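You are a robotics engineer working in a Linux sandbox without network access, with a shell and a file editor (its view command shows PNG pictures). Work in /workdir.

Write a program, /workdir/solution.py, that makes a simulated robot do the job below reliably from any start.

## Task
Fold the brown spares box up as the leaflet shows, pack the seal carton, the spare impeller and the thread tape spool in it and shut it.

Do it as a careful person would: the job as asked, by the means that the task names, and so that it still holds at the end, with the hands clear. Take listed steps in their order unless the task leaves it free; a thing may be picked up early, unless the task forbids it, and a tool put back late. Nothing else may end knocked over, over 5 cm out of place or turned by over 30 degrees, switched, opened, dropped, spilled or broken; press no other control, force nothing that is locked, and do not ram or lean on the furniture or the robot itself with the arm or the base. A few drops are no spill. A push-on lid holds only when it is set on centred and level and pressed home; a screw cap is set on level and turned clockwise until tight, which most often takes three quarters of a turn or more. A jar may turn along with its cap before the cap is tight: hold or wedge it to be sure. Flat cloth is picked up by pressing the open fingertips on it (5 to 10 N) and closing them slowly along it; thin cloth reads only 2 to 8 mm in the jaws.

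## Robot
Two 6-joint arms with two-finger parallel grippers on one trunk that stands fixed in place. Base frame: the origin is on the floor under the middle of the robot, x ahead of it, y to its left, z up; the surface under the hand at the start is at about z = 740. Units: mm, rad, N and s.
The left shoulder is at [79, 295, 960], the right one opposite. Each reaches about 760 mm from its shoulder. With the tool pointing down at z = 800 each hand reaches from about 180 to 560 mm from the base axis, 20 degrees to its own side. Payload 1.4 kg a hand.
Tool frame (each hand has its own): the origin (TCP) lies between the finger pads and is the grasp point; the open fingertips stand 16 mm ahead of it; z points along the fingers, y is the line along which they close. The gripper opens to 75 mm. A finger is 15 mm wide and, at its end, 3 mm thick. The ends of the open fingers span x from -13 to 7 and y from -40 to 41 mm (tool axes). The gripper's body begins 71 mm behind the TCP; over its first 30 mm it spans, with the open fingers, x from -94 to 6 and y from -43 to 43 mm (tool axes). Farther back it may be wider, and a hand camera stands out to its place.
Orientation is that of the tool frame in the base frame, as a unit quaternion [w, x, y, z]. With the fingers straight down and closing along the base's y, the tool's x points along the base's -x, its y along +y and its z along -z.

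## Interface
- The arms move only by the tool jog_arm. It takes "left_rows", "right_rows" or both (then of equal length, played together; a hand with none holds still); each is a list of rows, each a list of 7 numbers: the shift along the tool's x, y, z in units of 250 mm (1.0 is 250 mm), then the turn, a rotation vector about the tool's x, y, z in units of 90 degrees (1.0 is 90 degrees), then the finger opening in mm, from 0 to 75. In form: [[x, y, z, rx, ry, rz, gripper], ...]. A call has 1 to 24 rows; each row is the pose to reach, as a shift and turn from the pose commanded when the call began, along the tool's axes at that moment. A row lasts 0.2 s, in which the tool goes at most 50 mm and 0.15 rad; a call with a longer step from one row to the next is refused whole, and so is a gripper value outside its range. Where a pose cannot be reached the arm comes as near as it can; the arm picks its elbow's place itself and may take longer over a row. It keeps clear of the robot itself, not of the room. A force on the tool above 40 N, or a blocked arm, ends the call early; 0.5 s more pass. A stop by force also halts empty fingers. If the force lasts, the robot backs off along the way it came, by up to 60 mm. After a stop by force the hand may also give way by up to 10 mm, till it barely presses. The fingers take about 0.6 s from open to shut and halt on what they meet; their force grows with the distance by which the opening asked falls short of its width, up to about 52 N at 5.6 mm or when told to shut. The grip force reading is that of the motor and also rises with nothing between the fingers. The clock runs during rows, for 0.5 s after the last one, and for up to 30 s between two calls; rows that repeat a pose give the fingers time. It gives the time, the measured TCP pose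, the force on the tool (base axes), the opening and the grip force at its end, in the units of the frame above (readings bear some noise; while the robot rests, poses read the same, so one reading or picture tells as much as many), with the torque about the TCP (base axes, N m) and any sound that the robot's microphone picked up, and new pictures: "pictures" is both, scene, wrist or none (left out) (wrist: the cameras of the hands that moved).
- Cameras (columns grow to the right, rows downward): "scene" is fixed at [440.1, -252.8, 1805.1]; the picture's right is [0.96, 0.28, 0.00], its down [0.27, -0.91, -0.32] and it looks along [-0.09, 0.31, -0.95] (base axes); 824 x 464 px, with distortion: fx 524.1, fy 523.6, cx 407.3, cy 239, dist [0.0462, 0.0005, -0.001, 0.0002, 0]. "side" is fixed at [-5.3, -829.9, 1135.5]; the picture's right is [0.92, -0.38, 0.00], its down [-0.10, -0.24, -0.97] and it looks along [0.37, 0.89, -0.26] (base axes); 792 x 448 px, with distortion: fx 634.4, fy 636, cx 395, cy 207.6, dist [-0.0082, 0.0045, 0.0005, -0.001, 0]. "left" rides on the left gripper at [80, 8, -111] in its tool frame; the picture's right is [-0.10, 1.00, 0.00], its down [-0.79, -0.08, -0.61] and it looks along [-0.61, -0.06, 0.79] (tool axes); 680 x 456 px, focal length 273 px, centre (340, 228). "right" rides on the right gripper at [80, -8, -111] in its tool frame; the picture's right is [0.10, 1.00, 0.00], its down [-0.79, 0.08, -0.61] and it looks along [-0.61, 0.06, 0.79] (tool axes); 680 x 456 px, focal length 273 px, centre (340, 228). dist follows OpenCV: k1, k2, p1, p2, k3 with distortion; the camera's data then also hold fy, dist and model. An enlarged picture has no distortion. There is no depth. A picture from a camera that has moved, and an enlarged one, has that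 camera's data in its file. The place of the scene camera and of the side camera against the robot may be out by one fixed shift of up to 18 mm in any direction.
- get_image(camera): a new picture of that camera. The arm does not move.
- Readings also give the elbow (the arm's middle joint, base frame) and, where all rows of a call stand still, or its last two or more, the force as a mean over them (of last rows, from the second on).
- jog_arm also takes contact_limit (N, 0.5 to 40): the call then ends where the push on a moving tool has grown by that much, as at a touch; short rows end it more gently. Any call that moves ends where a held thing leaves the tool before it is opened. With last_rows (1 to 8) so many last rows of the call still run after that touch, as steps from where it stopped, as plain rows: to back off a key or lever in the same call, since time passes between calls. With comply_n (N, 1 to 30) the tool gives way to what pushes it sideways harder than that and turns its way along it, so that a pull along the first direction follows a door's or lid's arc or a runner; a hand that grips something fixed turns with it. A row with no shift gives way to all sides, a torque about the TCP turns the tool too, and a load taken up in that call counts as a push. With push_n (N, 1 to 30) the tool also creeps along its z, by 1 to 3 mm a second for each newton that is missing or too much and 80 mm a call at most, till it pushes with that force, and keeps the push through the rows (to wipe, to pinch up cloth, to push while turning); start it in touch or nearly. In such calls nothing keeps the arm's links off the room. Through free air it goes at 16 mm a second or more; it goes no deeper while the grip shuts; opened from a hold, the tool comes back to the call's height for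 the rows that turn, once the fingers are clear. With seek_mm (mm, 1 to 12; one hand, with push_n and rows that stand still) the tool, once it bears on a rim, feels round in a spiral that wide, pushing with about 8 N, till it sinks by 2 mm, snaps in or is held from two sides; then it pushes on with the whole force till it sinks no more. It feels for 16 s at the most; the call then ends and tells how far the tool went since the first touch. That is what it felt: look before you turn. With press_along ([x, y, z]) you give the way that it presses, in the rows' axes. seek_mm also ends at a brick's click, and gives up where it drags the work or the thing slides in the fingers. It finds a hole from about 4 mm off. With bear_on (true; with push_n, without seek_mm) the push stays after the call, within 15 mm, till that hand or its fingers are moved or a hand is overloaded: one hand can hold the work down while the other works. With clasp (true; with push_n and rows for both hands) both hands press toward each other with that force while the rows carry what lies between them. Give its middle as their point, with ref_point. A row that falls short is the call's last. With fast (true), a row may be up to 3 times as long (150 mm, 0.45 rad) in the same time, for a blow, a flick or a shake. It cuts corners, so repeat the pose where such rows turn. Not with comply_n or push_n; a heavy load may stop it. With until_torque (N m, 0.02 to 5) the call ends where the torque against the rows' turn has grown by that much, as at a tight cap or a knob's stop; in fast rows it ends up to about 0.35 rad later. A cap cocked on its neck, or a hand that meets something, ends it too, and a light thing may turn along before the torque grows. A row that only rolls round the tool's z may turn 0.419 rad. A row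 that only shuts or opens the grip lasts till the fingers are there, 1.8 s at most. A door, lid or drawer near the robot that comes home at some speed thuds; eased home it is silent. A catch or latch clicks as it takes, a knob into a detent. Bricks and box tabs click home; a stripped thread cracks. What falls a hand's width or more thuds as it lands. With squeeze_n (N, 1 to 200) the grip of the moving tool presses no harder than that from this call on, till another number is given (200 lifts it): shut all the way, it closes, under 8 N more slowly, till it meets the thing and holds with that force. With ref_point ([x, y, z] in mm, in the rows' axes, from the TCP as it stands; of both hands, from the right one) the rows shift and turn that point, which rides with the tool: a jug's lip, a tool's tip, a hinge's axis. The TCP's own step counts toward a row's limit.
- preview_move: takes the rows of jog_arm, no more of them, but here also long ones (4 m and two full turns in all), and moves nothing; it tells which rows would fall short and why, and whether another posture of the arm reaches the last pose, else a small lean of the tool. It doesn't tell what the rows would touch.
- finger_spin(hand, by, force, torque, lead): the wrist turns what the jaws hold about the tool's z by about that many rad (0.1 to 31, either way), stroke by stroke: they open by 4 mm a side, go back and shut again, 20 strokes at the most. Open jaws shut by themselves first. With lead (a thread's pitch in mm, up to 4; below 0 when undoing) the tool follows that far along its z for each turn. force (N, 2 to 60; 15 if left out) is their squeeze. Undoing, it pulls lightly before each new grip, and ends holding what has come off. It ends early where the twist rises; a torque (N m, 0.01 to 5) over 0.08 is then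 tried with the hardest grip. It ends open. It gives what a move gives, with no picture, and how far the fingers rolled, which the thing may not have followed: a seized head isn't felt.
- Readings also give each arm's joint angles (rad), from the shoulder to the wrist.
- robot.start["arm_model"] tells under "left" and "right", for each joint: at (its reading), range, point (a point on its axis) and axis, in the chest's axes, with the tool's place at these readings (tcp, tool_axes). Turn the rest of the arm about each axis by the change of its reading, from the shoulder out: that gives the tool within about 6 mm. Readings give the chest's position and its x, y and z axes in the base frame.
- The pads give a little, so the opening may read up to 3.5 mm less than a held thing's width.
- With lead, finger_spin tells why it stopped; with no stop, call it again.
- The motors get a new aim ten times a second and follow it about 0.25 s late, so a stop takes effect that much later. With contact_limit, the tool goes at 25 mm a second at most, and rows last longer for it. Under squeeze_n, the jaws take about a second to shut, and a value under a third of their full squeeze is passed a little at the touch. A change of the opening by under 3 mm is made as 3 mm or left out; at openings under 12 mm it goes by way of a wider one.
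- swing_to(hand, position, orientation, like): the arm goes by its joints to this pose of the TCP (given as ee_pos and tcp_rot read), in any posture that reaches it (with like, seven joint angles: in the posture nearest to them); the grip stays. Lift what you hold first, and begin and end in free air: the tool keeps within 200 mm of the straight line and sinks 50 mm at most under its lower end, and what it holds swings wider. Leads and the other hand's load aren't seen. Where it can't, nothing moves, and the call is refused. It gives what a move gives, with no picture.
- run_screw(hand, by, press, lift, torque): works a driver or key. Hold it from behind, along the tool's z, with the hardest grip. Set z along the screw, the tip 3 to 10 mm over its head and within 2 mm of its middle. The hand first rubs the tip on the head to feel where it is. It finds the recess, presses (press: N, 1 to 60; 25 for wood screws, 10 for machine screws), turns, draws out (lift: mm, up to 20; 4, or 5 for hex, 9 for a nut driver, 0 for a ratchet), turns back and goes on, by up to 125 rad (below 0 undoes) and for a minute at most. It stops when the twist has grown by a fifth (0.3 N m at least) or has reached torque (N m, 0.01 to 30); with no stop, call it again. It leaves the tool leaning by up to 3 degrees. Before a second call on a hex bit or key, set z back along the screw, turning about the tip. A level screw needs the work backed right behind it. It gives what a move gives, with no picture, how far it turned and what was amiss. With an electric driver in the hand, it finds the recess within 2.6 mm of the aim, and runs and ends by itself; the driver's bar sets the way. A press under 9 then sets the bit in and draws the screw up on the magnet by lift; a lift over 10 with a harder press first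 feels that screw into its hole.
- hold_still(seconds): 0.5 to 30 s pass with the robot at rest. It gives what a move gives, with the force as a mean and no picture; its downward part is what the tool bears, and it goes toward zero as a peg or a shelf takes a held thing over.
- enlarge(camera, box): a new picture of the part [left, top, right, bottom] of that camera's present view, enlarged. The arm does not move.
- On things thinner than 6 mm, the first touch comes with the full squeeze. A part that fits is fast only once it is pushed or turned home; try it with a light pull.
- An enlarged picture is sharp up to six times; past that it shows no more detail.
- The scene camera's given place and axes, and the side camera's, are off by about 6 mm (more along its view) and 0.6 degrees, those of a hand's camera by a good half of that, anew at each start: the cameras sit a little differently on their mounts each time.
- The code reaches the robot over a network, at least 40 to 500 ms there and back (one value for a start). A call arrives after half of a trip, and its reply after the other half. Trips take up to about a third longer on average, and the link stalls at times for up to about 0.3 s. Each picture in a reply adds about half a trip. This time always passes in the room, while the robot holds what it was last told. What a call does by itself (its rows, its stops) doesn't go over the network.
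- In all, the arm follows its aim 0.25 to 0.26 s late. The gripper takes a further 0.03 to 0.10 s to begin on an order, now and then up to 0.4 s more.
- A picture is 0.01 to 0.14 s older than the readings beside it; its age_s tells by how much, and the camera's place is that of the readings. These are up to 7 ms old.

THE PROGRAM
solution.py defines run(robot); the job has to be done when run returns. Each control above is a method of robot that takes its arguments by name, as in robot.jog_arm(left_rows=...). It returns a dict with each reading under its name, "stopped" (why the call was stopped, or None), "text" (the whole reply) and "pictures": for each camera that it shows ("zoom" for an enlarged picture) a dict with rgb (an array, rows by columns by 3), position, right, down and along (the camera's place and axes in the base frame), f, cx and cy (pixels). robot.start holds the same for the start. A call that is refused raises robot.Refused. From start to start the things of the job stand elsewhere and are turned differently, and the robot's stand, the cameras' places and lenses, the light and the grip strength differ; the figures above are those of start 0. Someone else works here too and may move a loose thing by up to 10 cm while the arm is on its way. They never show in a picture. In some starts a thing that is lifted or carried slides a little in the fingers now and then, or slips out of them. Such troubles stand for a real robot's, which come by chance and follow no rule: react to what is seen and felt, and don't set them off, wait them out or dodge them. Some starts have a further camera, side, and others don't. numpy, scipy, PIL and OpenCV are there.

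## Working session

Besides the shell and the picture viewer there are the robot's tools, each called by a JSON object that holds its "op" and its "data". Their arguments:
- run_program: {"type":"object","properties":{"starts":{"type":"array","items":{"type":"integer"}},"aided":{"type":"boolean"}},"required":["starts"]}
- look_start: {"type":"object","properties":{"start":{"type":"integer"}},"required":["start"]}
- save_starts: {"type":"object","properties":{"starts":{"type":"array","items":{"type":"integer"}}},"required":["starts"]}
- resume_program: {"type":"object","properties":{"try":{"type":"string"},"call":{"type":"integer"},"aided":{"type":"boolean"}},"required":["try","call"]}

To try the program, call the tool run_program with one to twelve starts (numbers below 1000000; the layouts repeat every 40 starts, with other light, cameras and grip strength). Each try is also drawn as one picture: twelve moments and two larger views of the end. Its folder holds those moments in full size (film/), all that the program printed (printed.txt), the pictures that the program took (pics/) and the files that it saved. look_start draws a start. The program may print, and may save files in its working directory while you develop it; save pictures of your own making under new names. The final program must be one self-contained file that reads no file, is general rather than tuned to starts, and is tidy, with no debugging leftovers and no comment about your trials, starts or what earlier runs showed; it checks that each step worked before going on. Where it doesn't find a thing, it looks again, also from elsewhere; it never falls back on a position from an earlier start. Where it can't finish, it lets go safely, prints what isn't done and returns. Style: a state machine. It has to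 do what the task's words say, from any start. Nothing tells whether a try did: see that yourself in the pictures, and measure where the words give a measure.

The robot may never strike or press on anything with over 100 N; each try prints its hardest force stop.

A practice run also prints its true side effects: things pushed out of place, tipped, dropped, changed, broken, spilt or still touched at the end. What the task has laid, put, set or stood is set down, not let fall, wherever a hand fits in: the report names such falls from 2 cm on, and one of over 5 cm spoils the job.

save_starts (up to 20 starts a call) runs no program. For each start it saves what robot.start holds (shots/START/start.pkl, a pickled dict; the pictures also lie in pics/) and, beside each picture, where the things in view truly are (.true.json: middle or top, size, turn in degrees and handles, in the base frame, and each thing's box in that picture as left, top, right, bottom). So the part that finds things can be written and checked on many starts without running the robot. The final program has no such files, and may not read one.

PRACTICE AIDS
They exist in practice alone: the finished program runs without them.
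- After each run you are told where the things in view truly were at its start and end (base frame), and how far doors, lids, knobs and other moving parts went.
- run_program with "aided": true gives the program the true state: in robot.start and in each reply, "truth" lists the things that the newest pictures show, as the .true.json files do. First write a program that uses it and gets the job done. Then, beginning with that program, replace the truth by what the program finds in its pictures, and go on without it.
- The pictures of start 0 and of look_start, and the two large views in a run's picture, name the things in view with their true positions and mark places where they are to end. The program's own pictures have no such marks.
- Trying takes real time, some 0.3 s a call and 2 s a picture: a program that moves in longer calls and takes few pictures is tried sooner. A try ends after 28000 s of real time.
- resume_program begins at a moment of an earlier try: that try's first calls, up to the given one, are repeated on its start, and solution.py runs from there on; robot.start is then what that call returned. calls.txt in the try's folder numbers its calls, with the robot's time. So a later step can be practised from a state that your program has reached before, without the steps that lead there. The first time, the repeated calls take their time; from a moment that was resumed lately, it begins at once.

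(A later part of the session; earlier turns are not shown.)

```bash
cd /workdir; sed -n 421,830p job.py
```

```text
            left = np.flatnonzero(self.on_bench(places, way.rests, 100 * wanted - 5) & (hand in way.hands))
            left = left[self.joints(hand, way, places[left])[1] > wanted]
            row[left] = self.room(way.outline, places[left]) > 8 + 70 * wanted
        return good

    def ranked(self, hand, ways, place, avoid, wanted):
        """The ways that this hand can take at a place, the best first, each with its worth and the arm's joints."""
        trees = self.things, cKDTree(avoid)
        tried = [(way, *self.joints(hand, way, place)) for way, good in zip(ways, self.reaches(hand, ways, place, wanted)) if good[0]]
        tried = [(min(100 * slack[0], 30) - way.penalty - 15 * self.failures(hand, way), way, q[0]) for way, q, slack in tried]
        for worth, way, q in sorted(tried, key=lambda entry: -entry[0])[:20]:
            room = min(self.rig.clearance(hand, k, gap, trees, False) for k, gap in zip(q, way.gaps))
            if room > 8 + 70 * wanted + 6 * self.failures(hand, way):
                yield worth + min(room - 30, 0), way, q

    def at(self, place, ways, holding, wanted):
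        """The working hand, its way and the other hand's hold; or None."""
        place, choices = np.atleast_2d(place), []
        for hand in HANDS:
            for worth, way, q in islice(self.ranked(hand, ways, place, self.resting[other(hand)], wanted), 3):
                if not holding:
                    choices.append((worth, hand, way, None))
                    continue
                swept = np.vstack([self.rig.arms[hand].chain.surface(k, gap, KEPT_CLEAR) for k, gap in zip(q[:way.held], way.gaps)])
                holds_left = list(compress(holding, way.holds))
                choices += [(min(worth, other_worth), hand, way, hold) for other_worth, hold, _ in
                            islice(self.ranked(other(hand), holds_left, place, swept, wanted), 3)]
        return max(choices, key=lambda choice: choice[0])[1:] if choices else None

    def change(self, start, goal):
        change = goal - start
        change[..., 2] = (change[..., 2] + np.pi) % (2 * np.pi) - np.pi
        return change

    def standing_sides(self):
        return [name for name in 'LR' if self.belief.angles()[name] > 48]

    def routes(self):
        """The cost of sliding the box to each place of a grid, and each place's forerunner. Only a standing side turns it."""
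        here, turns = self.belief.x[Belief.BOX], (-1, 0, 1) if self.standing_sides() else (0,)
        self.grid = np.stack(np.meshgrid(*self.AXES, indexing='ij'), -1).reshape(-1, 3) + [0, 0, here[2]]
        room, shape = self.free(self.grid), [len(axis) for axis in self.AXES]
        reached = np.min([np.linalg.norm(self.grid[:, :2] - arm.chain.foot[:2], axis=1) for arm in self.rig.arms.values()], 0) < 640
        distance = np.linalg.norm(self.change(here, self.grid) * self.LEVER, axis=1)
        usable = reached & (room >= np.minimum(max(self.free(here[None])[0], 0) + distance / 8 - 4, 14))
        cells, index = np.indices(shape).reshape(3, -1).T, np.arange(len(room))
        near = np.flatnonzero(usable & (distance < 45) & np.isin((cells[:, 2] + 1) % shape[2] - 1, turns))
        links = [(np.full(len(near), len(room)), near, distance[near] + 1)]
        for step in product((-1, 0, 1), (-1, 0, 1), turns):
            to = np.ravel_multi_index((cells + step).T, shape, mode=('clip', 'clip', 'wrap'))
            keep = usable & usable[to] & (to != index)
            length = np.linalg.norm(self.change(self.grid[keep], self.grid[to[keep]]) * self.LEVER, axis=1)
            links.append((index[keep], to[keep], length * np.interp(room[to[keep]], [10, 35], [3, 1])))
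        source, target, cost = map(np.concatenate, zip(*links))
        cost, before = dijkstra(csr_matrix((cost, (source, target)), (len(room) + 1,) * 2), indices=len(room), return_predecessors=True)
        return np.where(room > 16, cost[:-1], np.inf), before

    def station(self, ways, holding, wanted):
        """A route to the nearest place at which one of the ways can be taken, or None."""
        cost, before = self.routes()
        order = np.argsort(cost)[:np.isfinite(cost).sum()]
        failed = np.full((1, 3), 1e4)
        for cells in np.array_split(order, len(order) // 1000 + 1):
            good = np.zeros(len(cells), bool)
            for hand in HANDS:
                works = self.reaches(hand, ways, self.grid[cells], wanted)
                left = np.flatnonzero(works.any(0))
                held = not holding or np.array([way.holds for way in ways]) @ self.reaches(other(hand), holding, self.grid[cells[left]], wanted)
                good[left] |= (works[:, left] & held).any(0)
            for cell in cells[good]:
                if len(failed) > 60 or np.linalg.norm(self.change(self.grid[cell], failed) * self.LEVER, axis=1).min() < 38:
                    continue
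                if self.at(self.grid[cell], ways, holding, wanted):
                    route = [cell]
                    while before[route[0]] < len(self.grid):
                        route.insert(0, before[route[0]])
                    return list(self.grid[route])
                failed = np.vstack([failed, self.grid[cell]])
        return None

    def path(self, goal):
        """Places on the straight way from where the box is to the goal."""
        start = self.belief.x[Belief.BOX]
        change = self.change(start, goal)
        return start + np.linspace(0, 1, int(np.linalg.norm(change * self.LEVER) / 14) + 2)[:, None] * change

    def carrier(self, route):
        """The farthest place of a route to which one hand can slide the box, with that hand and its hold."""
        angles = self.belief.angles()
        holding = self.clear_of_box([Grasp(name, angles, flip, lean) for name in self.standing_sides() for flip in (1, -1)
                                     for lean in (-30, -15, 0, 15, 30)] or holds(('base', 25)))
        for goal in route[::-1]:
            path = self.path(goal)
            room = self.free(path)
            if len(route) > 1 and room.min() < min(room[0] - 5, 12):
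                continue
            tried = [(way.penalty - min(100 * self.joints(hand, way, path)[1].min(), 30), hand, way) for hand in HANDS
                     for way, good in zip(holding, self.reaches(hand, holding, path[::-1][::2], .08)) if good.all()]
            for _, hand, way in sorted(tried, key=lambda entry: entry[0])[:12]:
                trees = self.things, cKDTree(self.resting[other(hand)])
                q, slack = self.joints(hand, way, path)
                if slack.min() > .08 and min(self.rig.clearance(hand, k, way.GAP, trees, False) for k in q[::3, 1]) > 12:
                    return goal, hand, way
        raise Trouble('neither hand can slide the box')


# ---------------------------------------------------------------- the steps

class Carrier:
    """Picks the parts up from the bench and sets them down on it."""

    ABOVE = 55

    def __init__(self, rig, scout, planner):
        self.rig, self.scout, self.planner = rig, scout, planner

    def note(self, *args, **options):
        pass

    def trees(self, hand, part):
        """All that a hand has to keep clear of while it handles a part."""
        R, t = self.rig.belief.box()
        things = [points for name, points in self.rig.obstacles.items() if name != part.name]
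        return cKDTree(np.vstack([panel_points(self.rig.belief.angles()) @ R.T + t, *things])), cKDTree(self.planner.resting[other(hand)])

    def worth(self, hand, poses, gap, trees):
        """How easily a hand gets to these poses; 0 if it does not."""
        q, slack = self.rig.arms[hand].chain.inverse(*map(np.array, zip(*poses)), self.rig.belief.offsets(hand))
        room = slack.min() > .03 and min(self.rig.clearance(hand, k, gap, trees, False) for k in q)
        return (min(100 * slack.min(), 25) + 1.5 * min(room, 20)) * (room > 6)

    def takes(self, hand, part, place, leans, trees, crosswise=False):
        """The ways in which a hand can take a part at a place, the best first."""
        takes = [Take(direction, lean) for lean in leans for direction in range(0, 360, 15 if part.is_round else 90 if crosswise else 180)]
        worth = [self.worth(hand, [take.pose(place), take.pose(place, self.ABOVE)], 75, trees) for take in takes]
        order = np.argsort([.3 * abs(take.lean) - w for take, w in zip(takes, worth)])
        return [takes[i] for i in order if worth[i]]

    def confirm(self, hand, part):
        """Looks from the hand whether the part still lies where it was."""
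        before = part.place
        if part not in self.scout.spot_parts(self.rig.glance(hand)):
            self.scout.put_down(part, None)
            raise Trouble(f'the {part.name} is not where it was')
        if np.linalg.norm((part.place - before) * [1, 1, 50]) > 25:
            raise Trouble(f'the {part.name} has been moved')

    def pick(self, hand, part, take):
        rig, arm = self.rig, self.rig.arms[hand]
        rig.park(other(hand))
        rig.travel(hand, *take.pose(part.place, self.ABOVE), 75)
        self.confirm(hand, part)
        place = part.place
        tip, R = take.pose(place)
        rig.move(hand, dict(tip=tip + 32 * Z, R=R), dict(tip=tip + 1 * Z, step=8))
        rig.settle(hand, 1.5)
        rig.move(hand, dict(grip=0, rows=7), squeeze_n=rig.PART_SQUEEZE)
        self.note(' picked', part.name, place[:2], take.direction, take.lean, hand=hand, truth=True)
        self.scout.put_down(part, None)
        if not -9 < arm.gap - np.ptp(part.corners @ heading(take.direction + 90)) < 4:
            raise Trouble(f'the {part.name} is not between the fingers')
        arm.load = (part.points(place) - tip) @ R + TIP * Z
        rig.move(hand, dict(tip=tip + 34 * Z, step=10))
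        self.still_holds(hand, part)

    def still_holds(self, hand, part):
        if self.rig.arms[hand].gap < 25:
            raise Trouble(f'the {part.name} has slipped out of the fingers')

    def release(self, hand, gap, up):
        arm = self.rig.arms[hand]
        arm.grip, arm.load = arm.gap, None
        self.rig.move(hand, dict(grip=gap), dict(rows=3), squeeze_n=200)
        self.rig.move(hand, dict(tip=self.rig.tip(hand)[0] + up * Z, step=10))

    def set_down(self, hand, part, take, place):
        self.rig.travel(hand, *take.pose(place, 34), 0)
        self.still_holds(hand, part)
        self.rig.move(hand, dict(tip=take.pose(place, 8)[0], step=10), dict(tip=take.pose(place, -1)[0], step=3))
        self.release(hand, 75, self.ABOVE)
        self.scout.put_down(part, place)
        self.confirm(hand, part)

    def move_aside(self, part):
        """Lays a part far to the right, where it is out of the way and handy to pack; False if no hand can take it."""
        (x0, y0), (x1, y1) = self.scout.bench
        spots = np.mgrid[y0 + 60:y1 - 60:25, x0 + 55:x1 - 55:25].reshape(2, -1).T[:, ::-1]
        for hand in HANDS[::-1]:
            trees, foot = self.trees(hand, part), self.rig.arms[hand].chain.foot
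            takes = self.takes(hand, part, part.place, (-25, -12, 0, 15, 25, 35, 44), trees, True)
            for spot in spots[trees[0].query(np.insert(spots, 2, BENCH, axis=1))[0] > 75] if takes else ():
                for take, swerve in product(takes[:4], (0, 45, -45, 90, -90)):
                    place = np.array([*spot, np.arctan2(*(foot[:2] - spot)[::-1]) + rad(swerve - take.direction)])
                    if all(self.worth(hand, [t.pose(place), t.pose(place, self.ABOVE)], 75, trees) > 42
                           for t in (take, Take(take.direction * part.is_round, 15))):
                        self.note('aside', hand, part.name, place[:2])
                        self.pick(hand, part, take)
                        self.set_down(hand, part, take, place)
                        return True
        return False

    def pull(self, part):
        """Draws a part that lies too far off nearer under the shut fingertips."""
        rig, hand = self.rig, self.scout.nearer_hand(part.points(part.place).mean(0))
        trees, home = self.trees(hand, part), unit([*rig.arms[hand].chain.foot[:2] - part.place[:2], 0])

        def poses(R):
            tip = np.array([*part.place[:2], BENCH + part.height]) + (15 if part.height < 20 else 4) * home
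            return [(tip + 35 * Z + 20 * home, R), (tip, R), (tip + 80 * home, R), (tip + 80 * home + 50 * Z, R)]

        turns = [upright(home, lean) @ turn(Z, rad(roll)) for lean in (48, 54, 60) for roll in (-90, -65, 65, 90)]
        worth = [self.worth(hand, poses(R), 0, trees) for R in turns]
        if not max(worth):
            raise Trouble(f'the {part.name} is out of reach')
        R = turns[np.argmax(worth)]
        rig.park(other(hand))
        rig.travel(hand, *poses(R)[0], 75)
        self.confirm(hand, part)
        _, on, nearer, off = (tip for tip, _ in poses(R))
        rig.move(hand, dict(tip=on + 14 * Z, grip=0, rows=5))
        rig.settle(hand, 2)
        rig.move(hand, dict(tip=on - 1.5 * Z, step=3), dict(force=-4 * Z, rows=2), dict(tip=nearer, force=1.5 * home - 4 * Z, step=6),
                 dict(force=0 * Z, rows=2), dict(tip=off, step=10), dict(grip=75, rows=3))
        self.note(' pulled', part.name, hand=hand, truth=True)
        self.scout.put_down(part, None)
        self.scout.spot_parts(rig.glance(hand))

    def clear_away(self):
        """Moves aside that part which lies most in the way; False if there is none left."""
        loose = [part for part in self.scout.parts if part.place is not None and part.spot is None and not part.moved_aside]
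        for part in sorted(loose, key=lambda part: np.linalg.norm(part.place[:2] - (400, 50))):
            part.moved_aside = True
            if self.move_aside(part):
                return True
        return False


class Folder:
    """The steps that are done on the box."""

    def __init__(self, rig, scout):
        self.rig, self.belief, self.scout, self.planner = rig, rig.belief, scout, Planner(rig, scout)
        self.carrier = Carrier(rig, scout, self.planner)
        self.outcomes = ()

    def note(self, *args, **options):
        pass

    def leg(self, pose, **options):
        R, t = self.belief.box()
        return dict(tip=R @ pose[0] + t, R=R @ pose[1], **options)

    def approach(self, hand, pose, grip):
        """Goes to a pose by the box and looks at it from there."""
        self.rig.travel(hand, **self.leg(pose), grip=grip)
        before = self.belief.x[Belief.BOX].copy()
        self.check(hand)
        if np.linalg.norm(self.planner.change(before, self.belief.x[Belief.BOX]) * Planner.LEVER) > 22:
            raise Trouble('the box has been moved')

    def check(self, hand, guesses=({},)):
        found = self.belief.explain([self.rig.glance(hand)], guesses)
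        if not found:
            raise Trouble('the box does not look as expected')
        return found

    def has_card(self, hand):
        return 1 < self.rig.arms[hand].gap < 5

    def prepare(self, ways, holding=()):
        """Chooses how to do a step, having first slid the box to where it can be done."""
        planner, self.outcomes, self.planner.chosen = self.planner, (), []
        wanted, ways, holding = len(holding), planner.clear_of_box(ways), planner.clear_of_box(holding)
        if not ways or wanted and not holding:
            raise Trouble('the box leaves the hand no room')
        planner.pair(ways, holding)
        for count in range(10):
            self.scout.spot_parts(self.rig.overview())
            planner.map_room()
            choice = planner.at(self.belief.x[Belief.BOX], ways, holding, .07 if count else .12)
            if choice:
                self.note('plan', choice[0], choice[1].label, choice[2] and choice[2].label)
                self.rig.park(other(choice[0]))
                self.outcomes = choice[1].outcomes
                planner.chosen = [(hand, way) for hand, way in zip((choice[0], other(choice[0])), choice[1:]) if way]
                return choice
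            route = planner.station(ways, holding, .22) or planner.station(ways, holding, .14)
            if not route and self.carrier.clear_away():
                continue
            route = route or planner.station(ways, holding, .09)
            if not route:
                break
            self.slide(*planner.carrier(route))
        raise Trouble('there is no place at which the hands reach the box')

    def slide(self, goal, hand, way):
        """Slides the box over the bench: by a standing side, or under two fingertips while it is flat."""
        rig, by_side = self.rig, isinstance(way, Grasp)
        self.note('slide', hand, way.label, goal[:2], deg(goal[2]))
        self.rig.park(other(hand))
        if by_side:
            self.approach(hand, way.pose(40), way.GAP)
            way.angles = self.belief.angles()
            rig.move(hand, self.leg(way.pose(), step=10), dict(grip=0, rows=5))
            if not self.has_card(hand):
                raise Trouble('the side is not between the fingers')
        else:
            self.hold(hand, way, 5)
        rows, path = [], self.planner.path(goal)
        force = 0 * Z if by_side else 2 * unit([*(path[-1] - path[0])[:2], 0]) - 5 * Z
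        for place in path[1:]:
            self.belief.x[Belief.BOX] = place
            rows += rig.line(hand, **self.leg(way.pose()), force=force)
        rig.play(hand, rows)
        if by_side:
            rig.move(hand, dict(rows=2), dict(grip=30, rows=4), self.leg(way.pose(45)), dict(grip=75, rows=2))
        else:
            rig.move(hand, dict(rows=2), dict(force=-2 * Z, rows=4))
            self.let_go(hand, way)
        self.measure(hand)

    def hold(self, hand, way, press=12):
        self.approach(hand, way.pose(30), way.GAP)
        self.rig.move(hand, self.leg(way.pose(6)), self.leg(way.pose(-2), step=3))
        self.rig.move(hand, self.leg(way.pose(), force=-press * Z))

    def let_go(self, hand, way):
        self.rig.move(hand, dict(force=0 * Z), self.leg(way.pose(30)))

    def measure(self, hand, spread=8, otherwise=(), **expected):
        """Looks how far the creases stand after a step that may also have nudged the box."""
        self.belief.expect(spread, **expected)
        self.belief.box_nudged()
        found = self.check(hand, [{}, *otherwise])
        self.note(' seen', {n: f'{self.belief.angles()[n]:.0f}+-{self.belief.spread(n):.1f}' for n in expected}, f'fit {found:.2f}', truth=True)

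    def pinch(self, hand, way):
        """Lifts the edge of a flat panel so that it stays off the bench."""
        rig, arm, width, tilt = self.rig, self.rig.arms[hand], way.width, -4
        middle = width + 5 - 37.5

        def tilting_moment():
            moment = arm.moment - np.cross(TIP * arm.pose[1][:, 2] / 1000, arm.felt)
            return -moment @ self.belief.box()[0] @ way.axis

        def rolled(tilt, gap):
            pose = way.pose(middle - gap / 2, 3, tilt, -gap / 2)
            return self.leg(pose, force=-7 / max(np.hypot(*pose[1][:2, 2]), .44) * Z, point=-way.outer * gap / 2 * Y)

        self.approach(hand, way.pose(middle, 30, tilt), 75)
        rig.move(hand, self.leg(way.pose(middle, 8, tilt)), self.leg(way.pose(middle, -1.5, tilt), step=3))
        rig.move(hand, self.leg(way.pose(middle, 1, tilt), force=-16 * Z))
        for count in range(16):     # until both fingertips bear
            outer_bears = tilting_moment() <= -.3
            if count and not outer_bears:
                break
            tilt += .5 if outer_bears else -2
            rig.move(hand, self.leg(way.pose(middle, 1, tilt), rows=2))
        if tilting_moment() > .1:
            tilt -= .5
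            rig.move(hand, self.leg(way.pose(middle, 1, tilt), rows=2))
        rig.move(hand, dict(grip=width + 14, force=-10 * Z, rows=2))
        rig.move(hand, dict(grip=width + 9, rows=2))
        rig.move(hand, dict(grip=width - 8, rows=8), squeeze_n=14)
        gap, gaps, level = arm.gap, [arm.gap], tilt
        for goal in (20, 32, Pinch.TILT):
            rig.move(hand, *[rolled(t, gap) for t in between(tilt, goal, 4)])
            tilt = goal
            gaps.append(arm.gap)
            if arm.gap < width - 7:
                break
        else:
            self.rig.dwell(6)
        self.note('pinched', level, count, gaps, truth=True)
        rig.move(hand, *[rolled(t, gap) for t in between(tilt, 20, 5)])
        arm.grip = arm.gap
        rig.move(hand, dict(grip=75, force=0 * Z, rows=3), self.leg(way.pose(middle - gap / 2, 25, 15, -37)),
                 self.leg(way.pose(5, 45, 5, -37)), squeeze_n=200)
        self.measure(hand, **{way.name: 18})

    def swing(self, hand, way):
        """Takes a lifted panel by its faces and bends it so far that it stays nearly upright."""
        rig, tilt = self.rig, way.TILT
        angle = self.belief.angles()[way.name]
        edge_x, edge_w = way.width * cos(angle), way.width * sin(angle)
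        depth = min((edge_w - 5) / cos(tilt), 20)
        top = way.top if depth > 10 else 75       # a shallow hold only serves to raise the edge further
        x, w, radius = edge_x + depth * sin(tilt), edge_w - depth * cos(tilt), way.width - depth

        def outer_tip(x, w, **options):
            return self.leg(way.pose(x, w, tilt, 16), **options)

        self.approach(hand, way.pose(x + 22, edge_w + 20, tilt, 16), 32)
        rig.move(hand, outer_tip(x + 10, w + 4, step=8), outer_tip(x + 6, w, step=4))
        rig.settle(hand, 1.5)
        rig.move(hand, outer_tip(x - 1, w, step=3))
        rig.settle(hand)
        rig.move(hand, dict(grip=0, rows=5), squeeze_n=10)
        rig.move(hand, self.leg(way.polar(radius - 1, 90 + tilt), step=4), dict(rows=2), squeeze_n=200)
        angle, held = 90 + tilt, self.has_card(hand)
        if held:
            rig.move(hand, *[self.leg(way.polar(radius, a), force=-np.interp(a, [100, 130], [3, 6]) * Z)
                             for a in between(angle, top, 4)])
            self.rig.dwell(12 if top > 120 else 5)
            self.note(' held', depth, hand=hand, truth=True)
            angle = max(springs_back_to(top), 90 + tilt)
            rig.move(hand, *[self.leg(way.polar(radius, a), force=0 * Z) for a in between(top, angle, 4)])
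        rig.move(hand, dict(grip=24, rows=4), self.leg(way.polar(way.width + 15, angle)), self.leg(way.viewing(), grip=75))
        if held and way.name in 'LR' and top == way.FULL:      # the ears have rubbed on the walls beside them
            self.belief.expect(4, **{way.name + ear: -11 for ear in 'FB'})
```

```bash
cd /workdir; sed -n 831,1228p job.py
```

```text
        self.measure(hand, 6, [{way.name: a} for a in (20, 40, 62)], **{way.name: springs_back_to(top) if held else 20})
        return held and top == way.top

    def lift_edge(self, hand, way):
        for _ in range(5):
            if way.width * sin(self.belief.angles()[way.name]) > 12.5:
                return
            self.pinch(hand, way)
        raise Trouble(f'the edge of panel {way.name} does not come up')

    def stand(self, names):
        """Stands up whichever of these panels is handiest; the first side may only be raised enough to turn the box by."""
        angles, tops = self.belief.angles(), [Swing.FULL] + [Swing.PART] * (not self.planner.standing_sides())
        hand, way, _ = self.prepare([(Swing if angles[name] > 17 else Stand)(name, side, lean, top) for name in names
                                     for side in (1, -1) for lean in (-12, 0, 12, 25, 35)
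                                     for top in ([Swing.FLAP] if name == 'flap' else tops)])
        for _ in range(3):
            self.lift_edge(hand, way)
            if self.swing(hand, way):
                return

    def lift_inner_wall(self):
        hand, way, _ = self.prepare([Pinch('I', side, lean) for side in (1, -1) for lean in (-12, 0, 12, 25, 35)])
        self.lift_edge(hand, way)

    def turn_an_ear(self, names):
        angles = self.belief.angles()
        spots = [('lid', 150), ('lid', 205)] + ([('F', -85), ('I', -150)] if angles['I'] < 5 else [('B', 100)])
        hand, way, hold = self.prepare([EarTurn(name, angles, flip, lean) for name in names for flip in (1, -1)
                                        for lean in (-12, 0, 12)], holds(*spots))
        self.rig.park(hand)
        self.hold(other(hand), hold)
        self.turn_ear(hand, way)
        self.let_go(other(hand), hold)

    def turn_ear(self, hand, way):
        rig, side = self.rig, way.name[0]
        self.approach(hand, way.first(40), 62)
        way.angles = self.belief.angles()
        start, rest = way.start(), springs_back_to(way.TOP)
        rig.move(hand, self.leg(way.first(), step=10), dict(grip=0, rows=7))
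        rig.move(hand, self.leg(way.at(start), rows=2), *[self.leg(way.at(a)) for a in between(start, way.TOP, 5)])
        self.rig.dwell(12)
        self.note(' turned', hand=hand, truth=True)
        rig.move(hand, *[self.leg(way.at(a)) for a in between(way.TOP, rest, 5)])
        rig.move(hand, dict(grip=24, rows=4), self.leg(way.at(rest, 40)), dict(grip=75, rows=2))
        self.measure(hand, 3, **{way.name: rest, side: way.SIDE})

    def raise_wall(self, hand, way):
        rig, path = self.rig, way.RISE.copy()
        self.approach(hand, way.on_edge(0, 45, path[0, 2], 25), 0)
        path[0, 1], inward = self.belief.angles()['T'] + self.belief.angles()['I'], self.belief.box()[0] @ Y
        rig.move(hand, self.leg(way.on_edge(*path[0, :3], 12), step=8), self.leg(way.on_edge(*path[0, :3]), step=4))
        rig.move(hand, *[self.leg(way.on_edge(*k[:3]), force=k[3] * inward - k[4] * Z) for k in filled_in(path, 5)])
        rig.dwell(6)
        rig.move(hand, self.leg(way.on_edge(65, 30, -15), force=0 * Z, step=8), self.leg(way.on_edge(50, 22, -15, 15), step=8),
                 self.leg(way.deep(52, 22, 80)), dict(grip=75, rows=2))
        self.belief.expect(1.5, T=2)
        self.measure(hand, F=50, I=22)

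    def break_top(self, hand, way):
        rig, angles = self.rig, self.belief.angles()
        wall, top = angles['F'], angles['T'] + .88 * angles['I']
        self.approach(hand, way.deep(wall, top, 80), 40)
        rig.move(hand, self.leg(way.deep(wall, top), step=10))
        rig.settle(hand)
        rig.move(hand, dict(grip=0, rows=7))
        self.note(' deep', self.belief.box()[0].T @ (rig.tip(hand)[0] - self.leg(way.deep(wall, top))['tip']), hand=hand, truth=True)
        legs = []
        for s in between(0, 1, .05):
            w, t = wall + s * (way.LOW - wall), top + s * (way.TOP - top)
            legs.append(self.leg(way.deep(w, t), force=min(2 + 10 * s, 6) * self.belief.box()[0] @ (sin(w) * way.out - cos(w) * Z)))
        rig.move(hand, *legs)
        self.rig.dwell(10)
        self.note(' top', hand=hand, truth=True)
        rig.move(hand, self.leg(way.deep(35, 60), force=0 * Z, step=3), dict(grip=36, rows=4), self.leg(way.deep(35, 62, 80)), dict(grip=75, rows=2))
        self.measure(hand, F=34, T=50, I=20)

    def tuck(self, hand, way):
        """Rolls the inner wall over and squeezes it against the front wall until its tabs click into their slots."""
        rig, self.rig.clicks = self.rig, 0
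        self.approach(hand, way.behind(self.belief.angles()['F'], 10, 60), 75)
        wall, inward = self.belief.angles()['F'], self.belief.box()[0] @ Y
        rig.move(hand, self.leg(way.behind(wall, 10), step=10))
        rig.settle(hand, 2)
        rig.move(hand, self.leg(way.behind(wall), step=4), *[
            self.leg(way.behind(a), force=min(1 + (a - wall) / 10, way.TUCK[0, 3]) * inward) for a in between(wall, 90, 5)])
        self.note(' up', self.belief.box()[0].T @ (rig.tip(hand)[0] - self.leg(way.behind(90))['tip']), hand=hand, truth=True)
        for stage in zip(way.TUCK, way.TUCK[1:]):
            rig.move(hand, *[self.leg(way.astride(*k[:3]), grip=k[2], force=k[3] * inward - k[4] * Z) for k in filled_in(stage, 6)])
        self.note(' roll', self.belief.box()[0].T @ (rig.tip(hand)[0] - self.leg(way.astride(*way.TUCK[-1, :3]))['tip']), hand=hand, truth=True)
        self.clamp(hand, way)

    def clamp(self, hand, way):
        """Squeezes the inner wall over its slots. The jaws then take a light hold; pressed down, they slip and drag the tabs in."""
        rig = self.rig
        rig.move(hand, self.leg(way.astride(9, 0, 12), grip=12, force=0 * Z, rows=10), dict(rows=2))
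        self.note(' clamp', hand=hand, truth=True)
        for squeeze in (12, 18):
            if rig.clicks:
                break
            rig.move(hand, dict(grip=15, rows=3), self.leg(way.astride(16, 0, 12), rows=3), squeeze_n=200)
            rig.move(hand, dict(grip=0, rows=7), squeeze_n=squeeze)
            for push in (16, 22, 26, 29, 32):
                if not rig.clicks:
                    rig.move(hand, dict(force=-push * Z), dict(rows=4))
            self.note(' drag', squeeze, rig.arms[hand].force[2], hand=hand, truth=True)
            rig.move(hand, dict(force=0 * Z))
        rig.move(hand, self.leg(way.pose(-3.5, 12, 0), grip=40 if rig.clicks else 75, rows=5), self.leg(way.pose(-3.5, 80, 0), step=10),
                 dict(grip=75, rows=2), squeeze_n=200)
        self.measure(hand, 1 if rig.clicks else 8, way.outcomes[-5:], **way.LOCKED)

    def roll(self):
        hand, way, hold = self.prepare([Roll(side, lean) for side in (1, -1) for lean in (0, 10)], holds(('B', 100), ('lid', 150)))
        self.rig.park(hand)
        self.hold(other(hand), hold)
        if self.belief.angles()['T'] < 35 and self.belief.angles()['F'] < 40:
            self.raise_wall(hand, way)
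        if self.belief.angles()['T'] < 35 and self.belief.angles()['F'] > 35:
            self.break_top(hand, way)
        if self.belief.angles()['T'] > 35 and self.belief.angles()['F'] < 75:
            self.tuck(hand, way)
        if self.belief.angles()['F'] > 75 and not self.rig.clicks:
            self.approach(hand, way.pose(-3.5, 80, 0), 75)
            self.rig.move(hand, self.leg(way.pose(-3.5, 9, 0), grip=36, step=10))
            self.clamp(hand, way)
        self.let_go(other(hand), hold)

    def grasp_wall(self, hand, way):
        self.approach(hand, way.pose(45), way.GAP)
        self.rig.move(hand, self.leg(way.pose(), step=10), dict(grip=0, rows=5))
        if not 6 < self.rig.arms[hand].gap < 14:
            raise Trouble('the front wall is not between the fingers')
        self.rig.move(hand, self.leg(way.pose(), force=-5 * Z))

    def release_wall(self, hand, way):
        self.rig.move(hand, dict(force=0 * Z), dict(grip=26, rows=4), self.leg(way.pose(32), step=12))

    def lift_lid(self):
        rig, angles = self.rig, self.belief.angles()
        hand, way, hold = self.prepare([Lift(name, angles, flip, lean) for name in ('LW', 'RW') for flip in (1, -1)
                                        for lean in (-35, -20, 0, 20, 35)], wall_grasps())
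        self.rig.park(hand)
        self.grasp_wall(other(hand), hold)
        self.approach(hand, way.pose(40), way.GAP)
        way.angles, rest = self.belief.angles(), springs_back_to(way.TOP)
        rig.move(hand, self.leg(way.pose(), step=10), dict(grip=0, rows=5))
        if not self.has_card(hand):
            raise Trouble('the wing is not between the fingers')
        rig.move(hand, *[self.leg(way.pose(B=a, lid=0)) for a in between(way.angles['B'], way.TOP, 4)])
        self.rig.dwell(10)
        self.note(' lifted', hand=hand, truth=True)
        rig.move(hand, *[self.leg(way.pose(B=a, lid=0)) for a in between(way.TOP, rest, 4)])
        rig.move(hand, dict(grip=24, rows=4), self.leg(way.pose(40, B=rest)), dict(grip=75, rows=2))
        self.release_wall(other(hand), hold)
        self.measure(hand, B=rest, lid=0)

    def push_lid(self, hand, way, path):
        """Gives how far the fingertips end from where they should, in the box frame."""
        Rb = self.belief.box()[0]
        for a, b in zip(path, path[1:]):
            steps = np.linspace(a, b, int(np.abs(np.subtract(b, a) / [5, 5, 5, 7]).max()) + 2)[1:]
            self.rig.move(hand, *[self.leg(way.at(*k), grip=k[3], force=Rb @ way.push(*k), point=way.rear * k[3] / 2 * Y) for k in steps])
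            self.note(' lid', b, Rb.T @ (self.rig.tip(hand)[0] - self.leg(way.at(*b))['tip']), hand=hand, truth=True)
        return Rb.T @ (self.rig.tip(hand)[0] - self.leg(way.at(*path[-1]))['tip'])

    def push_lid_upright(self):
        """One hand holds the front wall while the other pushes the back wall and the lid up against the ears."""
        rig, angles = self.rig, self.belief.angles()
        hand, way, hold = self.prepare([Shut(angles, side, lean, u) for side in (1, -1) for u in (-25, 0, 25) for lean in (-12, 0, 12, 25)], wall_grasps())
        rig.park(hand)
        self.grasp_wall(other(hand), hold)
        self.approach(hand, way.at(*way.start, 70), 75)
        angles = self.belief.angles()
        start = np.array([angles['B'], angles['lid'], -35, 75])
        rig.move(hand, self.leg(way.at(*start - [3, 0, 0, 0]), step=10))
        self.push_lid(hand, way, [start, *way.RAISE[1:]])
        rig.dwell(5)
        return hand, way, hold

    def raise_back_wall(self):
        hand, way, hold = self.push_lid_upright()
        rest = (44, 0, -35, 75)
        self.push_lid(hand, way, [*way.RAISE[:0:-1], rest])
        self.rig.move(hand, self.leg(way.at(*rest, 70), force=0 * Z, step=10))
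        self.release_wall(other(hand), hold)
        self.measure(hand, B=48, lid=0)

    def pack(self, part):
        rig, scout, carrier = self.rig, self.scout, self.carrier

        def takes(hand, lean):
            return carrier.takes(hand, part, part.place, [lean], carrier.trees(hand, part))

        others = cKDTree(np.vstack([[0, 0, 1e3]] + [p.points(p.spot) - BENCH * Z for p in scout.parts if p.spot is not None]))
        hands = {lean: [hand for hand in HANDS if takes(hand, lean)] for lean in (0, 15, 24)}
        ways = [Put(part, direction, lean, hands[lean], others) for lean in hands if hands[lean]
                for direction in range(0, 360, 15 if part.is_round else 180)]
        ways = [way for way in ways if way.fits]
        if not ways:
            return carrier.move_aside(part) or carrier.pull(part)
        hand, way, _ = self.prepare(ways)
        place, take = part.place, next(iter(takes(hand, way.take.lean)), None)
        if take is None:
            return None
        carrier.pick(hand, part, take)
        try:
            self.approach(hand, way.pose(way.ABOVE), 0)
        except Trouble:
            carrier.set_down(hand, part, take, place)
            raise
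        carrier.still_holds(hand, part)
        rig.move(hand, self.leg(way.pose(way.ABOVE - 6)), self.leg(way.pose(30), step=8))
        rig.settle(hand)
        rig.move(hand, self.leg(way.pose(5), step=6), self.leg(way.pose(4, way.final), step=3))
        rig.settle(hand, 2)
        rig.move(hand, self.leg(way.pose(-1, way.final), step=3))
        self.note(' put', part.name, way.final, hand=hand, truth=True)
        carrier.release(hand, way.gap, way.ABOVE)
        rig.move(hand, dict(grip=75, rows=2))
        R, t = self.belief.box()
        scout.put_down(part, (R @ way.final + t) * [1, 1, 0] + self.belief.x[Belief.BOX][2] * Z, way.final)
        if part not in scout.spot_parts(rig.glance(hand)):
            scout.put_down(part, None)
        self.note(' packed', part.name, part.spot, truth=True)

    def shut(self):
        rig = self.rig
        hand, way, hold = self.push_lid_upright()
        path = way.CLOSE.copy()
        too_high = self.push_lid(hand, way, path[:4])[2]        # then the jaws lie nearer to the crease and have to shut further
        path[4:7, 3] = np.clip(path[3, 3] - 1.3 * too_high - 2 * self.planner.failures(hand, way), 22, path[3, 3])
        self.push_lid(hand, way, path[3:5])
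        self.release_wall(other(hand), hold)
        rig.park(other(hand))
        if self.push_lid(hand, way, path[4:7])[2] > 6:
            self.push_lid(hand, way, path[6:3:-1])
            raise Trouble('the flap does not go in')
        self.push_lid(hand, way, path[6:9])
        self.press_lid(hand, way)

    def press_lid(self, hand, way):
        """Holds the lid down for a while, so that its creases take a set."""
        rig, down = self.rig, way.CLOSE[-1]
        self.push_lid(hand, way, way.CLOSE[-2:])
        rig.move(hand, self.leg(way.at(*down), force=-8 * Z))
        rig.dwell(15)
        self.note(' pressed', hand=hand, truth=True)
        rig.move(hand, dict(force=0 * Z, rows=3), self.leg(way.at(*down, 12), step=2), self.leg(way.at(*down, 70), grip=75, step=6))
        self.measure(hand, 3, way.outcomes[-3:-1], **way.SHUT)

    def shut_fully(self):
        hand, way, _ = self.prepare([PressShut(self.belief.angles(), side, lean, 0) for side in (1, -1) for lean in (-12, 0, 12, 25)])
        self.approach(hand, way.at(*way.CLOSE[-2], 50), 75)
        self.press_lid(hand, way)


# ---------------------------------------------------------------- the state machine

class State(Enum):
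    SURVEY = 'finding the blank and the parts'
    SIDES = 'standing the sides up'
    BACK_EARS = 'turning the back ears in'
    FRONT_EARS = 'turning the front ears in'
    FRONT_WALL = 'rolling the front wall over the ears'
    WINGS = 'folding the wings and the flap'
    BACK_WALL = 'raising the back wall'
    PACK = 'packing the parts'
    SHUT = 'shutting the lid'
    RECOVER = 'letting go and looking anew'
    DONE = 'done'


class Job:
    """Each state checks whether its step is done and passes on, or else has a go at it and stays."""

    GOES = 14       # in any one state

    def __init__(self, robot):
        self.rig = Rig(robot)
        self.belief, self.scout = self.rig.belief, Scout(self.rig)
        self.folder = Folder(self.rig, self.scout)
        self.state = self.interrupted = State.SURVEY
        self.goes = Counter()

    def run(self):
        while self.state is not State.DONE:
            self.goes[self.state] += 1
            if self.goes[self.state] > self.GOES * (2 if self.state is State.RECOVER else 1):
                return self.give_up()
            try:
                self.state = getattr(self, self.state.name.lower())()
            except (Trouble, self.rig.robot.Refused) as trouble:
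                print(f'While {self.state.value}: {trouble}.')
                if self.state is not State.RECOVER:
                    self.interrupted = self.state
                    self.folder.planner.note_failure()
                self.state = State.RECOVER
        print('The box is folded, packed and shut.')

    def short_of(self, **angles):
        return [name for name, angle in angles.items() if self.belief.angles()[name] < angle]

    def survey(self):
        self.scout.survey()
        return State.SIDES

    def sides(self):
        names = self.short_of(L=83, R=83)
        if not names:
            return State.BACK_EARS
        self.folder.stand(names)
        return State.SIDES

    def back_ears(self):
        names = self.short_of(LB=76, RB=76)
        if not names:
            return State.FRONT_EARS
        self.folder.turn_an_ear(names)
        return State.BACK_EARS

    def front_ears(self):
        names = self.short_of(LF=76, RF=76)
        if not names:
            return State.FRONT_WALL
        if len(names) == 2 and self.short_of(I=14):     # later the ears would be in the hand's way
            self.folder.lift_inner_wall()
        else:
            self.folder.turn_an_ear(names)
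        return State.FRONT_EARS

    def front_wall(self):
        if self.rig.clicks and not self.short_of(F=82):
            self.belief.expect(.5, **Roll.LOCKED, L=89.7, R=89.7, LF=89.6, RF=89.6)
            return State.WINGS
        self.folder.roll()
        return State.FRONT_WALL

    def wings(self):
        names = self.short_of(LW=82, RW=82, flap=62)
        if not names:
            return State.BACK_WALL
        self.folder.stand(names)
        return State.WINGS

    def back_wall(self):
        if self.short_of(B=14):
            self.folder.lift_lid()
        elif self.short_of(B=36):
            self.folder.raise_back_wall()
        else:
            return State.PACK
        return State.BACK_WALL

    def pack(self):
        for part in self.scout.parts:
            self.scout.locate(part)
            if part.spot is None:
                self.folder.pack(part)
                return State.PACK
        return State.SHUT

    def shut(self):
        if any(part.spot is None for part in self.scout.parts):
            return State.PACK
        if self.short_of(B=78, lid=74):
            self.folder.shut()
            return State.SHUT
        if self.short_of(B=83, lid=88):
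            self.folder.shut_fully()
            return State.SHUT
        for hand in HANDS:
            self.rig.park(hand)
        return State.DONE

    def let_go(self):
        last = self.rig.last_moved
        for hand in (last, other(last)):
            self.rig.back_off(hand)
        for hand in (last, other(last)):
            self.rig.park(hand)

    def recover(self):
        self.let_go()
        if self.interrupted is not State.SURVEY:
            self.scout.look_round(self.folder.outcomes)
        return self.interrupted

    def give_up(self):
        with suppress(Trouble, self.rig.robot.Refused):
            self.let_go()
        steps = list(State)[:-2]
        first = steps.index(self.interrupted if self.state is State.RECOVER else self.state)
        print('Not done:', '; '.join(state.value for state in steps[first:]))


def run(robot):
    Job(robot).run()
```

```bash
cd /workdir; cat t10.py; cat dev.py; cat dry.py; ls runs/079_start10 | head -40; ls runs/079_start10/pics | tail -30
```

```text
from jd import *
import json
def pic(fn):
    j=json.load(open(fn+'.json')); j['rgb']=cv2.imread(fn+'.png')[...,::-1].copy(); return j
for n,f in ((909,'961'),(869,'921')):
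    J,_,ex=pickle.load(open(f'runs/079_start10/s{n}.pkl','rb'))
    v=J.rig.view(pic(f'runs/079_start10/pics/{f}_right'),'right')
    for p in J.scout.parts: p.spot=np.zeros(3)
    print([(p.name,p.spot) for p in J.scout.spot_parts(v)])
from core import *
import pickle,glob
np.set_printoptions(precision=1,suppress=True,linewidth=200)
SH={'left side':'L','right side':'R','front wall':'F','wall top':'T','inner wall':'I','back wall':'B','lid':'lid','lid flap':'flap','left front ear':'LF','right front ear':'RF','left back ear':'LB','right back ear':'RB','left lid wing':'LW','right lid wing':'RW'}
def things(r):
    t=r['truth']; t=t['things'] if isinstance(t,dict) else t
    return {x['name']:x for x in t}
class Dev:
    """truth helpers"""
    def __init__(s,rig,aided=True): s.rig=rig; s.ang={}; s.said={}; s.n=0; s.th={}; s.cams={}; s.aided=aided
    def upd(s):
        for cam in('scene','side'):
            try: r=s.rig.robot.get_image(camera=cam)
            except Exception: continue
            s.cams[cam]=r['pictures'][cam]; d=things(r); s.th.update(d)
            for n,x in d.items():
                if 'now' in x and n[17:] in SH: s.ang[SH[n[17:]]]=round(x['now'],1)
    def loc(s,p): Rb,tb=s.rig.belief.box(); return Rb.T@(p-tb)
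    def say(s,t,h=None,pic=None):
        s.upd(); Rb,tb=s.rig.belief.box()
        for n in('seal carton','spare impeller','thread tape spool'):
            if n in s.th and n in t: x=s.th[n]; t+=f" true {x['centre']} yaw {x['yaw']} tilt {x['tilt']} inbox {s.loc(np.array(x['centre']))}"
        ch={k:v for k,v in s.ang.items() if abs(v-s.said.get(k,0))>.9}; s.said.update(ch); b=s.th['brown spares box']; Rb=s.rig.belief.box()[0]
        a=s.rig.arms.get(h); snd=[l for l in s.rig.reply['text'].split('\n') if 'sound' in l or 'heard' in l]
        print(t,ch,[int(x) for x in b['centre'][:2]],b['yaw'],*(['tilt',b['tilt'],b['centre'][2]] if b['tilt'] else []),*([f"{s.loc(s.rig.tip(h)[0])} F{Rb.T@a.felt} g{a.gap}/{a.squeeze}"] if h else []),*([f'hold {s.rig.arms[other(h)].felt[2]}'] if h and s.rig.arms[other(h)].force.any() else []))
        if pic: s.pic(*pic)
    def pic(s,at=(0,0,30),half=130,cam='side'):
        Rb,tb=s.rig.belief.box(); P=s.cams[cam]; d=Rb@np.array(at,float)+tb-P['position']; z=d@P['along']; u=P['cx']+P['f']*(d@P['right'])/z; v=P['cy']+P['f']*(d@P['down'])/z
        w=half*P['f']/z; H,W=P['rgb'].shape[:2]; hh=w*H/W; u=np.clip(u,w,W-w); v=np.clip(v,hh,H-hh)
        r=s.rig.robot.enlarge(camera=cam,box=[int(u-w),int(v-hh),int(u+w),int(v+hh)]); cv2.imwrite(f'e{s.n:02d}_{cam}.png',r['pictures']['zoom']['rgb'][...,::-1]); s.n+=1
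    def fit(s,v=None):
        v=v or s.rig.last_view; im=np.clip(v.rgb[...,::-1]*(110/v.rgb.mean())**.7,0,255).astype('u1'); im[v.hidden>0]//=2
        if hasattr(v,'fit'):
            for u,g in zip(*v.fit[1:]): cv2.circle(im,tuple(u.round().astype(int).tolist()),1,(0,255,255) if g else (0,0,255),-1)
        cv2.imwrite(f'e{s.n:02d}_fit.png',im); s.n+=1
    def seed(s):
        b=s.th['brown spares box']; B=s.rig.belief; B.renew(B.BOX,[*b['centre'][:2],rad(b['yaw'])],[2,2,.01]); B.expect(.5,**s.ang)
        for n in('seal carton','spare impeller','thread tape spool'):
            if n in s.th: s.rig.obstacles[n]=shell([-28,-28,-12],[28,28,12])+s.th[n]['centre']
    def leaflet(s,c,yaw): P=shell([-210,-96,-133],[210,96,133],8); P=np.array([(x,-96+192*t,-133+266*t) for x in range(-210,211,14) for t in np.linspace(0,1,24)]); s.rig.obstacles['leaflet']=P@turn(Z,rad(yaw)).T+c
    def save(s,name):
        r=s.rig; print('SAVE',name,'call',r.robot.n); rob=r.robot; r.robot=None; lv=r.__dict__.pop('last_view',None); rp=r.reply; r.reply={k:v for k,v in rp.items() if k!='pictures'}
        pickle.dump((r,rob.n,s.ang,s.th,s.said),open(f'/workdir/state/{name}.pkl','wb')); r.robot=rob; r.last_view=lv
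class Count:
    def __init__(s,robot,n=0): s.robot=robot; s.n=n; s.start=robot.start; s.Refused=robot.Refused
    def __getattr__(s,k):
        f=getattr(s.robot,k)
        def g(**kw):
            s.n+=1; r=f(**kw)
            odd=[l for l in r.get('text','').split('\n') if l and not l.startswith(('left_','right_','chest','time','left joints','right joints'))] if k not in('get_image','enlarge') and type(s.robot).__name__!='Fake' else []
            if odd: print('  #',s.n,' | '.join(odd)[:260])
            return r
        return g
_see=Belief.see_box; _n=[0]
def see_box(self,view,*a,**k):
    before=pickle.dumps(self); f=_see(self,view,*a,**k)
    if DUMP[0] and getattr(view,'dumped',0)==0:
        view.dumped=1; v=object.__new__(View); v.__dict__={k:x for k,x in view.__dict__.items() if k not in('brown','red','light','blue','card','fit')}
        if f<.9: pickle.dump((before,v,f),open(f'look{_n[0]:03d}{"" if f else "X"}.pkl','wb')); print(f'  (look{_n[0]:03d} {view.camera} {f:.2f})')
        _n[0]+=1
    return f
DUMP=[False]; Belief.see_box=see_box
def load_look(fn):
    b,v,f=pickle.load(open(fn,'rb')); w=View(dict(rgb=v.rgb,right=v.axes[0],down=v.axes[1],along=v.axes[2],position=v.place,f=1,cx=0,cy=0),v.camera); w.__dict__.update(v.__dict__); remask(w); return pickle.loads(b),w,f
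def draw(v):
    im=np.clip(v.rgb[...,::-1]*(110/v.rgb.mean())**.7,0,255).astype('u1'); im[v.hidden>0]//=2
    if hasattr(v,'fit'):
        for u,g in zip(*v.fit[1:]): cv2.circle(im,tuple(u.round().astype(int).tolist()),1,(0,255,255) if g else (0,0,255),-1)
    return im

def remask(v,gap=None):
    pass

_settle=Rig.settle
def settle(self,hand,*a,**k):
    arm=self.arms[hand]; n=self.robot.n; e=lambda: self.tip(hand)[0]-arm.chain.tip(self.aim(hand))[0]
    e0=e(); _settle(self,hand,*a,**k)
    if DUMP[0] and np.linalg.norm(e())>1.6: print('  settle',e0,'->',e(),self.robot.n-n,'calls; trim',arm.trim*1e3)
Rig.settle=settle
"""python dry.py layout [v]: whole job with a fake robot (no vision, no physics)"""
import sys,pickle,json,runpy,os,io,contextlib,glob,time
from jd import *
class Fake:
    class Refused(Exception): pass
    def __init__(s,n):
        s.start=pickle.load(open(f'/workdir/shots/{n}/start.pkl','rb')); s.start['stopped']=None; s.T={}
        for fn in glob.glob(f'/workdir/shots/{n}/pics/*.true.json'): s.T.update({t['name']:t for t in json.load(open(fn))['things']})
        s.k={h:Chain(s.start,h) for h in HANDS}; s.q={h:s.k[h].q0.copy() for h in s.k}; s.cmd={h:s.k[h].links(s.q[h])[:2] for h in s.k}; s.g={h:75 for h in s.k}; s.n=0; s.least=8
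    def rep(s):
        r=dict(s.start); s.n+=1; r['text']='heard: click, click'
        for h in s.k:
            p,R=s.k[h].links(s.q[h])[:2]; r[h+'_ee_pos']=p; r[h+'_tcp_rot']=np.roll(Rotation.from_matrix(R).as_quat(),1); r[h+'_joint angles']=np.insert(s.q[h],2,0); r[h+'_finger_gap']=s.g[h]
        return r
    def jog_arm(s,**k):
        for h in s.k:
            p0,R0=s.cmd[h]; prev=np.zeros(7)
            for r in k.get(h+'_rows',[]):
                r=np.array(r)
                assert np.linalg.norm(r[:3]-prev[:3])*250<50 and np.linalg.norm(log_rot(exp_rot(r[3:6]*np.pi/2)@exp_rot(prev[3:6]*np.pi/2).T))<.15, ('step',h,r-prev)
                prev=r; s.cmd[h]=p,R=(p0+R0@r[:3]*250,R0@exp_rot(r[3:6]*np.pi/2)); q=s.k[h].solve(p+16*R[:,2],R,-.03)
                if q is None: raise Trouble(f'FAKE reach {h} {p}')
                s.q[h]=q; s.g[h]=max(r[6],s.least)
        return s.rep()
    def __getattr__(s,n): return lambda **k: s.rep()
def patch(F,n):
    Rig.glance=Rig.overview=lambda *a:None; Belief.explain=lambda *a:1; Folder.has_card=lambda *a:True; Rig.settle=lambda *a:None
    def survey(s):
        r=s.rig; b=F.T['brown spares box']; r.belief.x[Belief.BOX]=[*b['centre'][:2],rad(b['yaw'])]
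        for h in HANDS: r.park(h)
        v=r.view(F.start['pictures']['scene'],'scene'); s.map_bench(v); e,L=pickle.load(open('/workdir/state/env.pkl','rb'))[n]; s.bench[:,0]=e,e+620
        for p in s.parts: t=F.T[p.name]; s.put_down(p,np.array([*t['centre'][:2],rad(t['yaw']-90)]))
        for h in HANDS: list(islice(s.box_views(h),1)) or print('no viewpoint',h); r.park(h)
    Scout.survey=survey
    def spot(s,view):
        for p in s.parts:
            if p.spot is not None: p.place=np.zeros(3)
            if p.place is None and hasattr(p,'pulled'): s.put_down(p,p.pulled); del p.pulled
        return s.parts
    Scout.spot_parts=spot
    pick,rel,pull=getattr(Carrier,'_o',None) or (Carrier.pick,Carrier.release,Carrier.pull); Carrier._o=pick,rel,pull
    def p2(s,h,part,take): F.least=np.ptp(part.corners@heading(take.direction+90)); pick(s,h,part,take)
    def r2(s,*a): F.least=8; rel(s,*a)
    def u2(s,part): part.pulled=part.place+80*unit([*(60,-300)-part.place[:2],0]); pull(s,part)
    Carrier.pick,Carrier.release,Carrier.pull=p2,r2,u2
def one(n,verbose=False):
    F=Fake(n); patch(F,n); f=io.StringIO(); t=time.time(); log=[]
    J,d=start(F,aided=False); J.GOES=8
    def note(*a,**k):
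        if a[0]=='plan': log.append(a[2][0].split()[-1][:4]+'.'+a[1][0])
        if a[0]=='slide': log.append(f'>{"S" if a[2][0]=="base" else ""}({a[3][0]:.0f},{a[3][1]:.0f},{a[4]%360:.0f})')
        if a[0] in('aside',' pulled'): log.append(a[0].strip().upper())
        print(*a)
    Folder.note=Carrier.note=staticmethod(note); STOP[0]=lambda J:J.state is State.RECOVER
    with contextlib.redirect_stdout(sys.stdout if verbose else f): go(J)
    return f"{n} {' '.join(log)} {[l for l in f.getvalue().splitlines() if l.startswith(('While','Not','no '))]} {F.n}c {time.time()-t:.0f}s"
if __name__=='__main__':
    if 'v' in sys.argv: print(one(int(sys.argv[1]),True))
    else:
        from multiprocessing import Pool
        with Pool(2,maxtasksperchild=1) as p:
            for l in p.imap(one,map(int,sys.argv[1:])): print(l,flush=True)
calls.txt
film
film.png
look001.pkl
look014X.pkl
look026.pkl
look037.pkl
look050.pkl
look056X.pkl
look057X.pkl
pics
printed.txt
s386.pkl
s427.pkl
s452.pkl
s490.pkl
s513.pkl
s536.pkl
s565.pkl
s589.pkl
s636.pkl
s687.pkl
s741.pkl
s773.pkl
s812.pkl
s840.pkl
s869.pkl
s909.pkl
s914.pkl
s928.pkl
s931.pkl
s986.pkl
s997.pkl
solution.py
956_scene.json
956_scene.png
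957_side.json
957_side.png
961_right.json
961_right.png
966_left.json
966_left.png
972_scene.json
972_scene.png
975_left.json
975_left.png
980_right.json
980_right.png
983_scene.json
983_scene.png
984_scene.json
984_scene.png
987_left.json
987_left.png
991_left.json
991_left.png
992_scene.json
992_scene.png
993_side.json
993_side.png
994_scene.json
994_scene.png
999_right.json
999_right.png
```

```bash
cd /workdir; cat mont.py; python mont.py 079 2 'pics/921_right' 'pics/961_right' 'pics/956_scene' 'pics/975_left'
```

```text
import sys,glob,cv2,numpy as np
d=sorted(glob.glob('runs/*'))[-1] if sys.argv[1]=='-' else glob.glob('runs/'+sys.argv[1]+'*')[0]
cols=int(sys.argv[2]); W=1560//cols; ims=[]
for pat in sys.argv[3:]:
    for f in sorted(glob.glob(d+'/'+pat+'.png')):
        i=cv2.imread(f); i=cv2.resize(i,(W,int(W*.57)),interpolation=cv2.INTER_AREA)
        i=np.clip(i*(110/max(60,i.mean()))**.7,0,255).astype('u1')
        cv2.putText(i,f.split('/')[-1][:-4],(3,14),0,.5,(0,255,255)); ims.append(i)
while len(ims)%cols: ims.append(0*ims[0])
cv2.imwrite('m.png',np.vstack([np.hstack(ims[i:i+cols]) for i in range(0,len(ims),cols)]))
```

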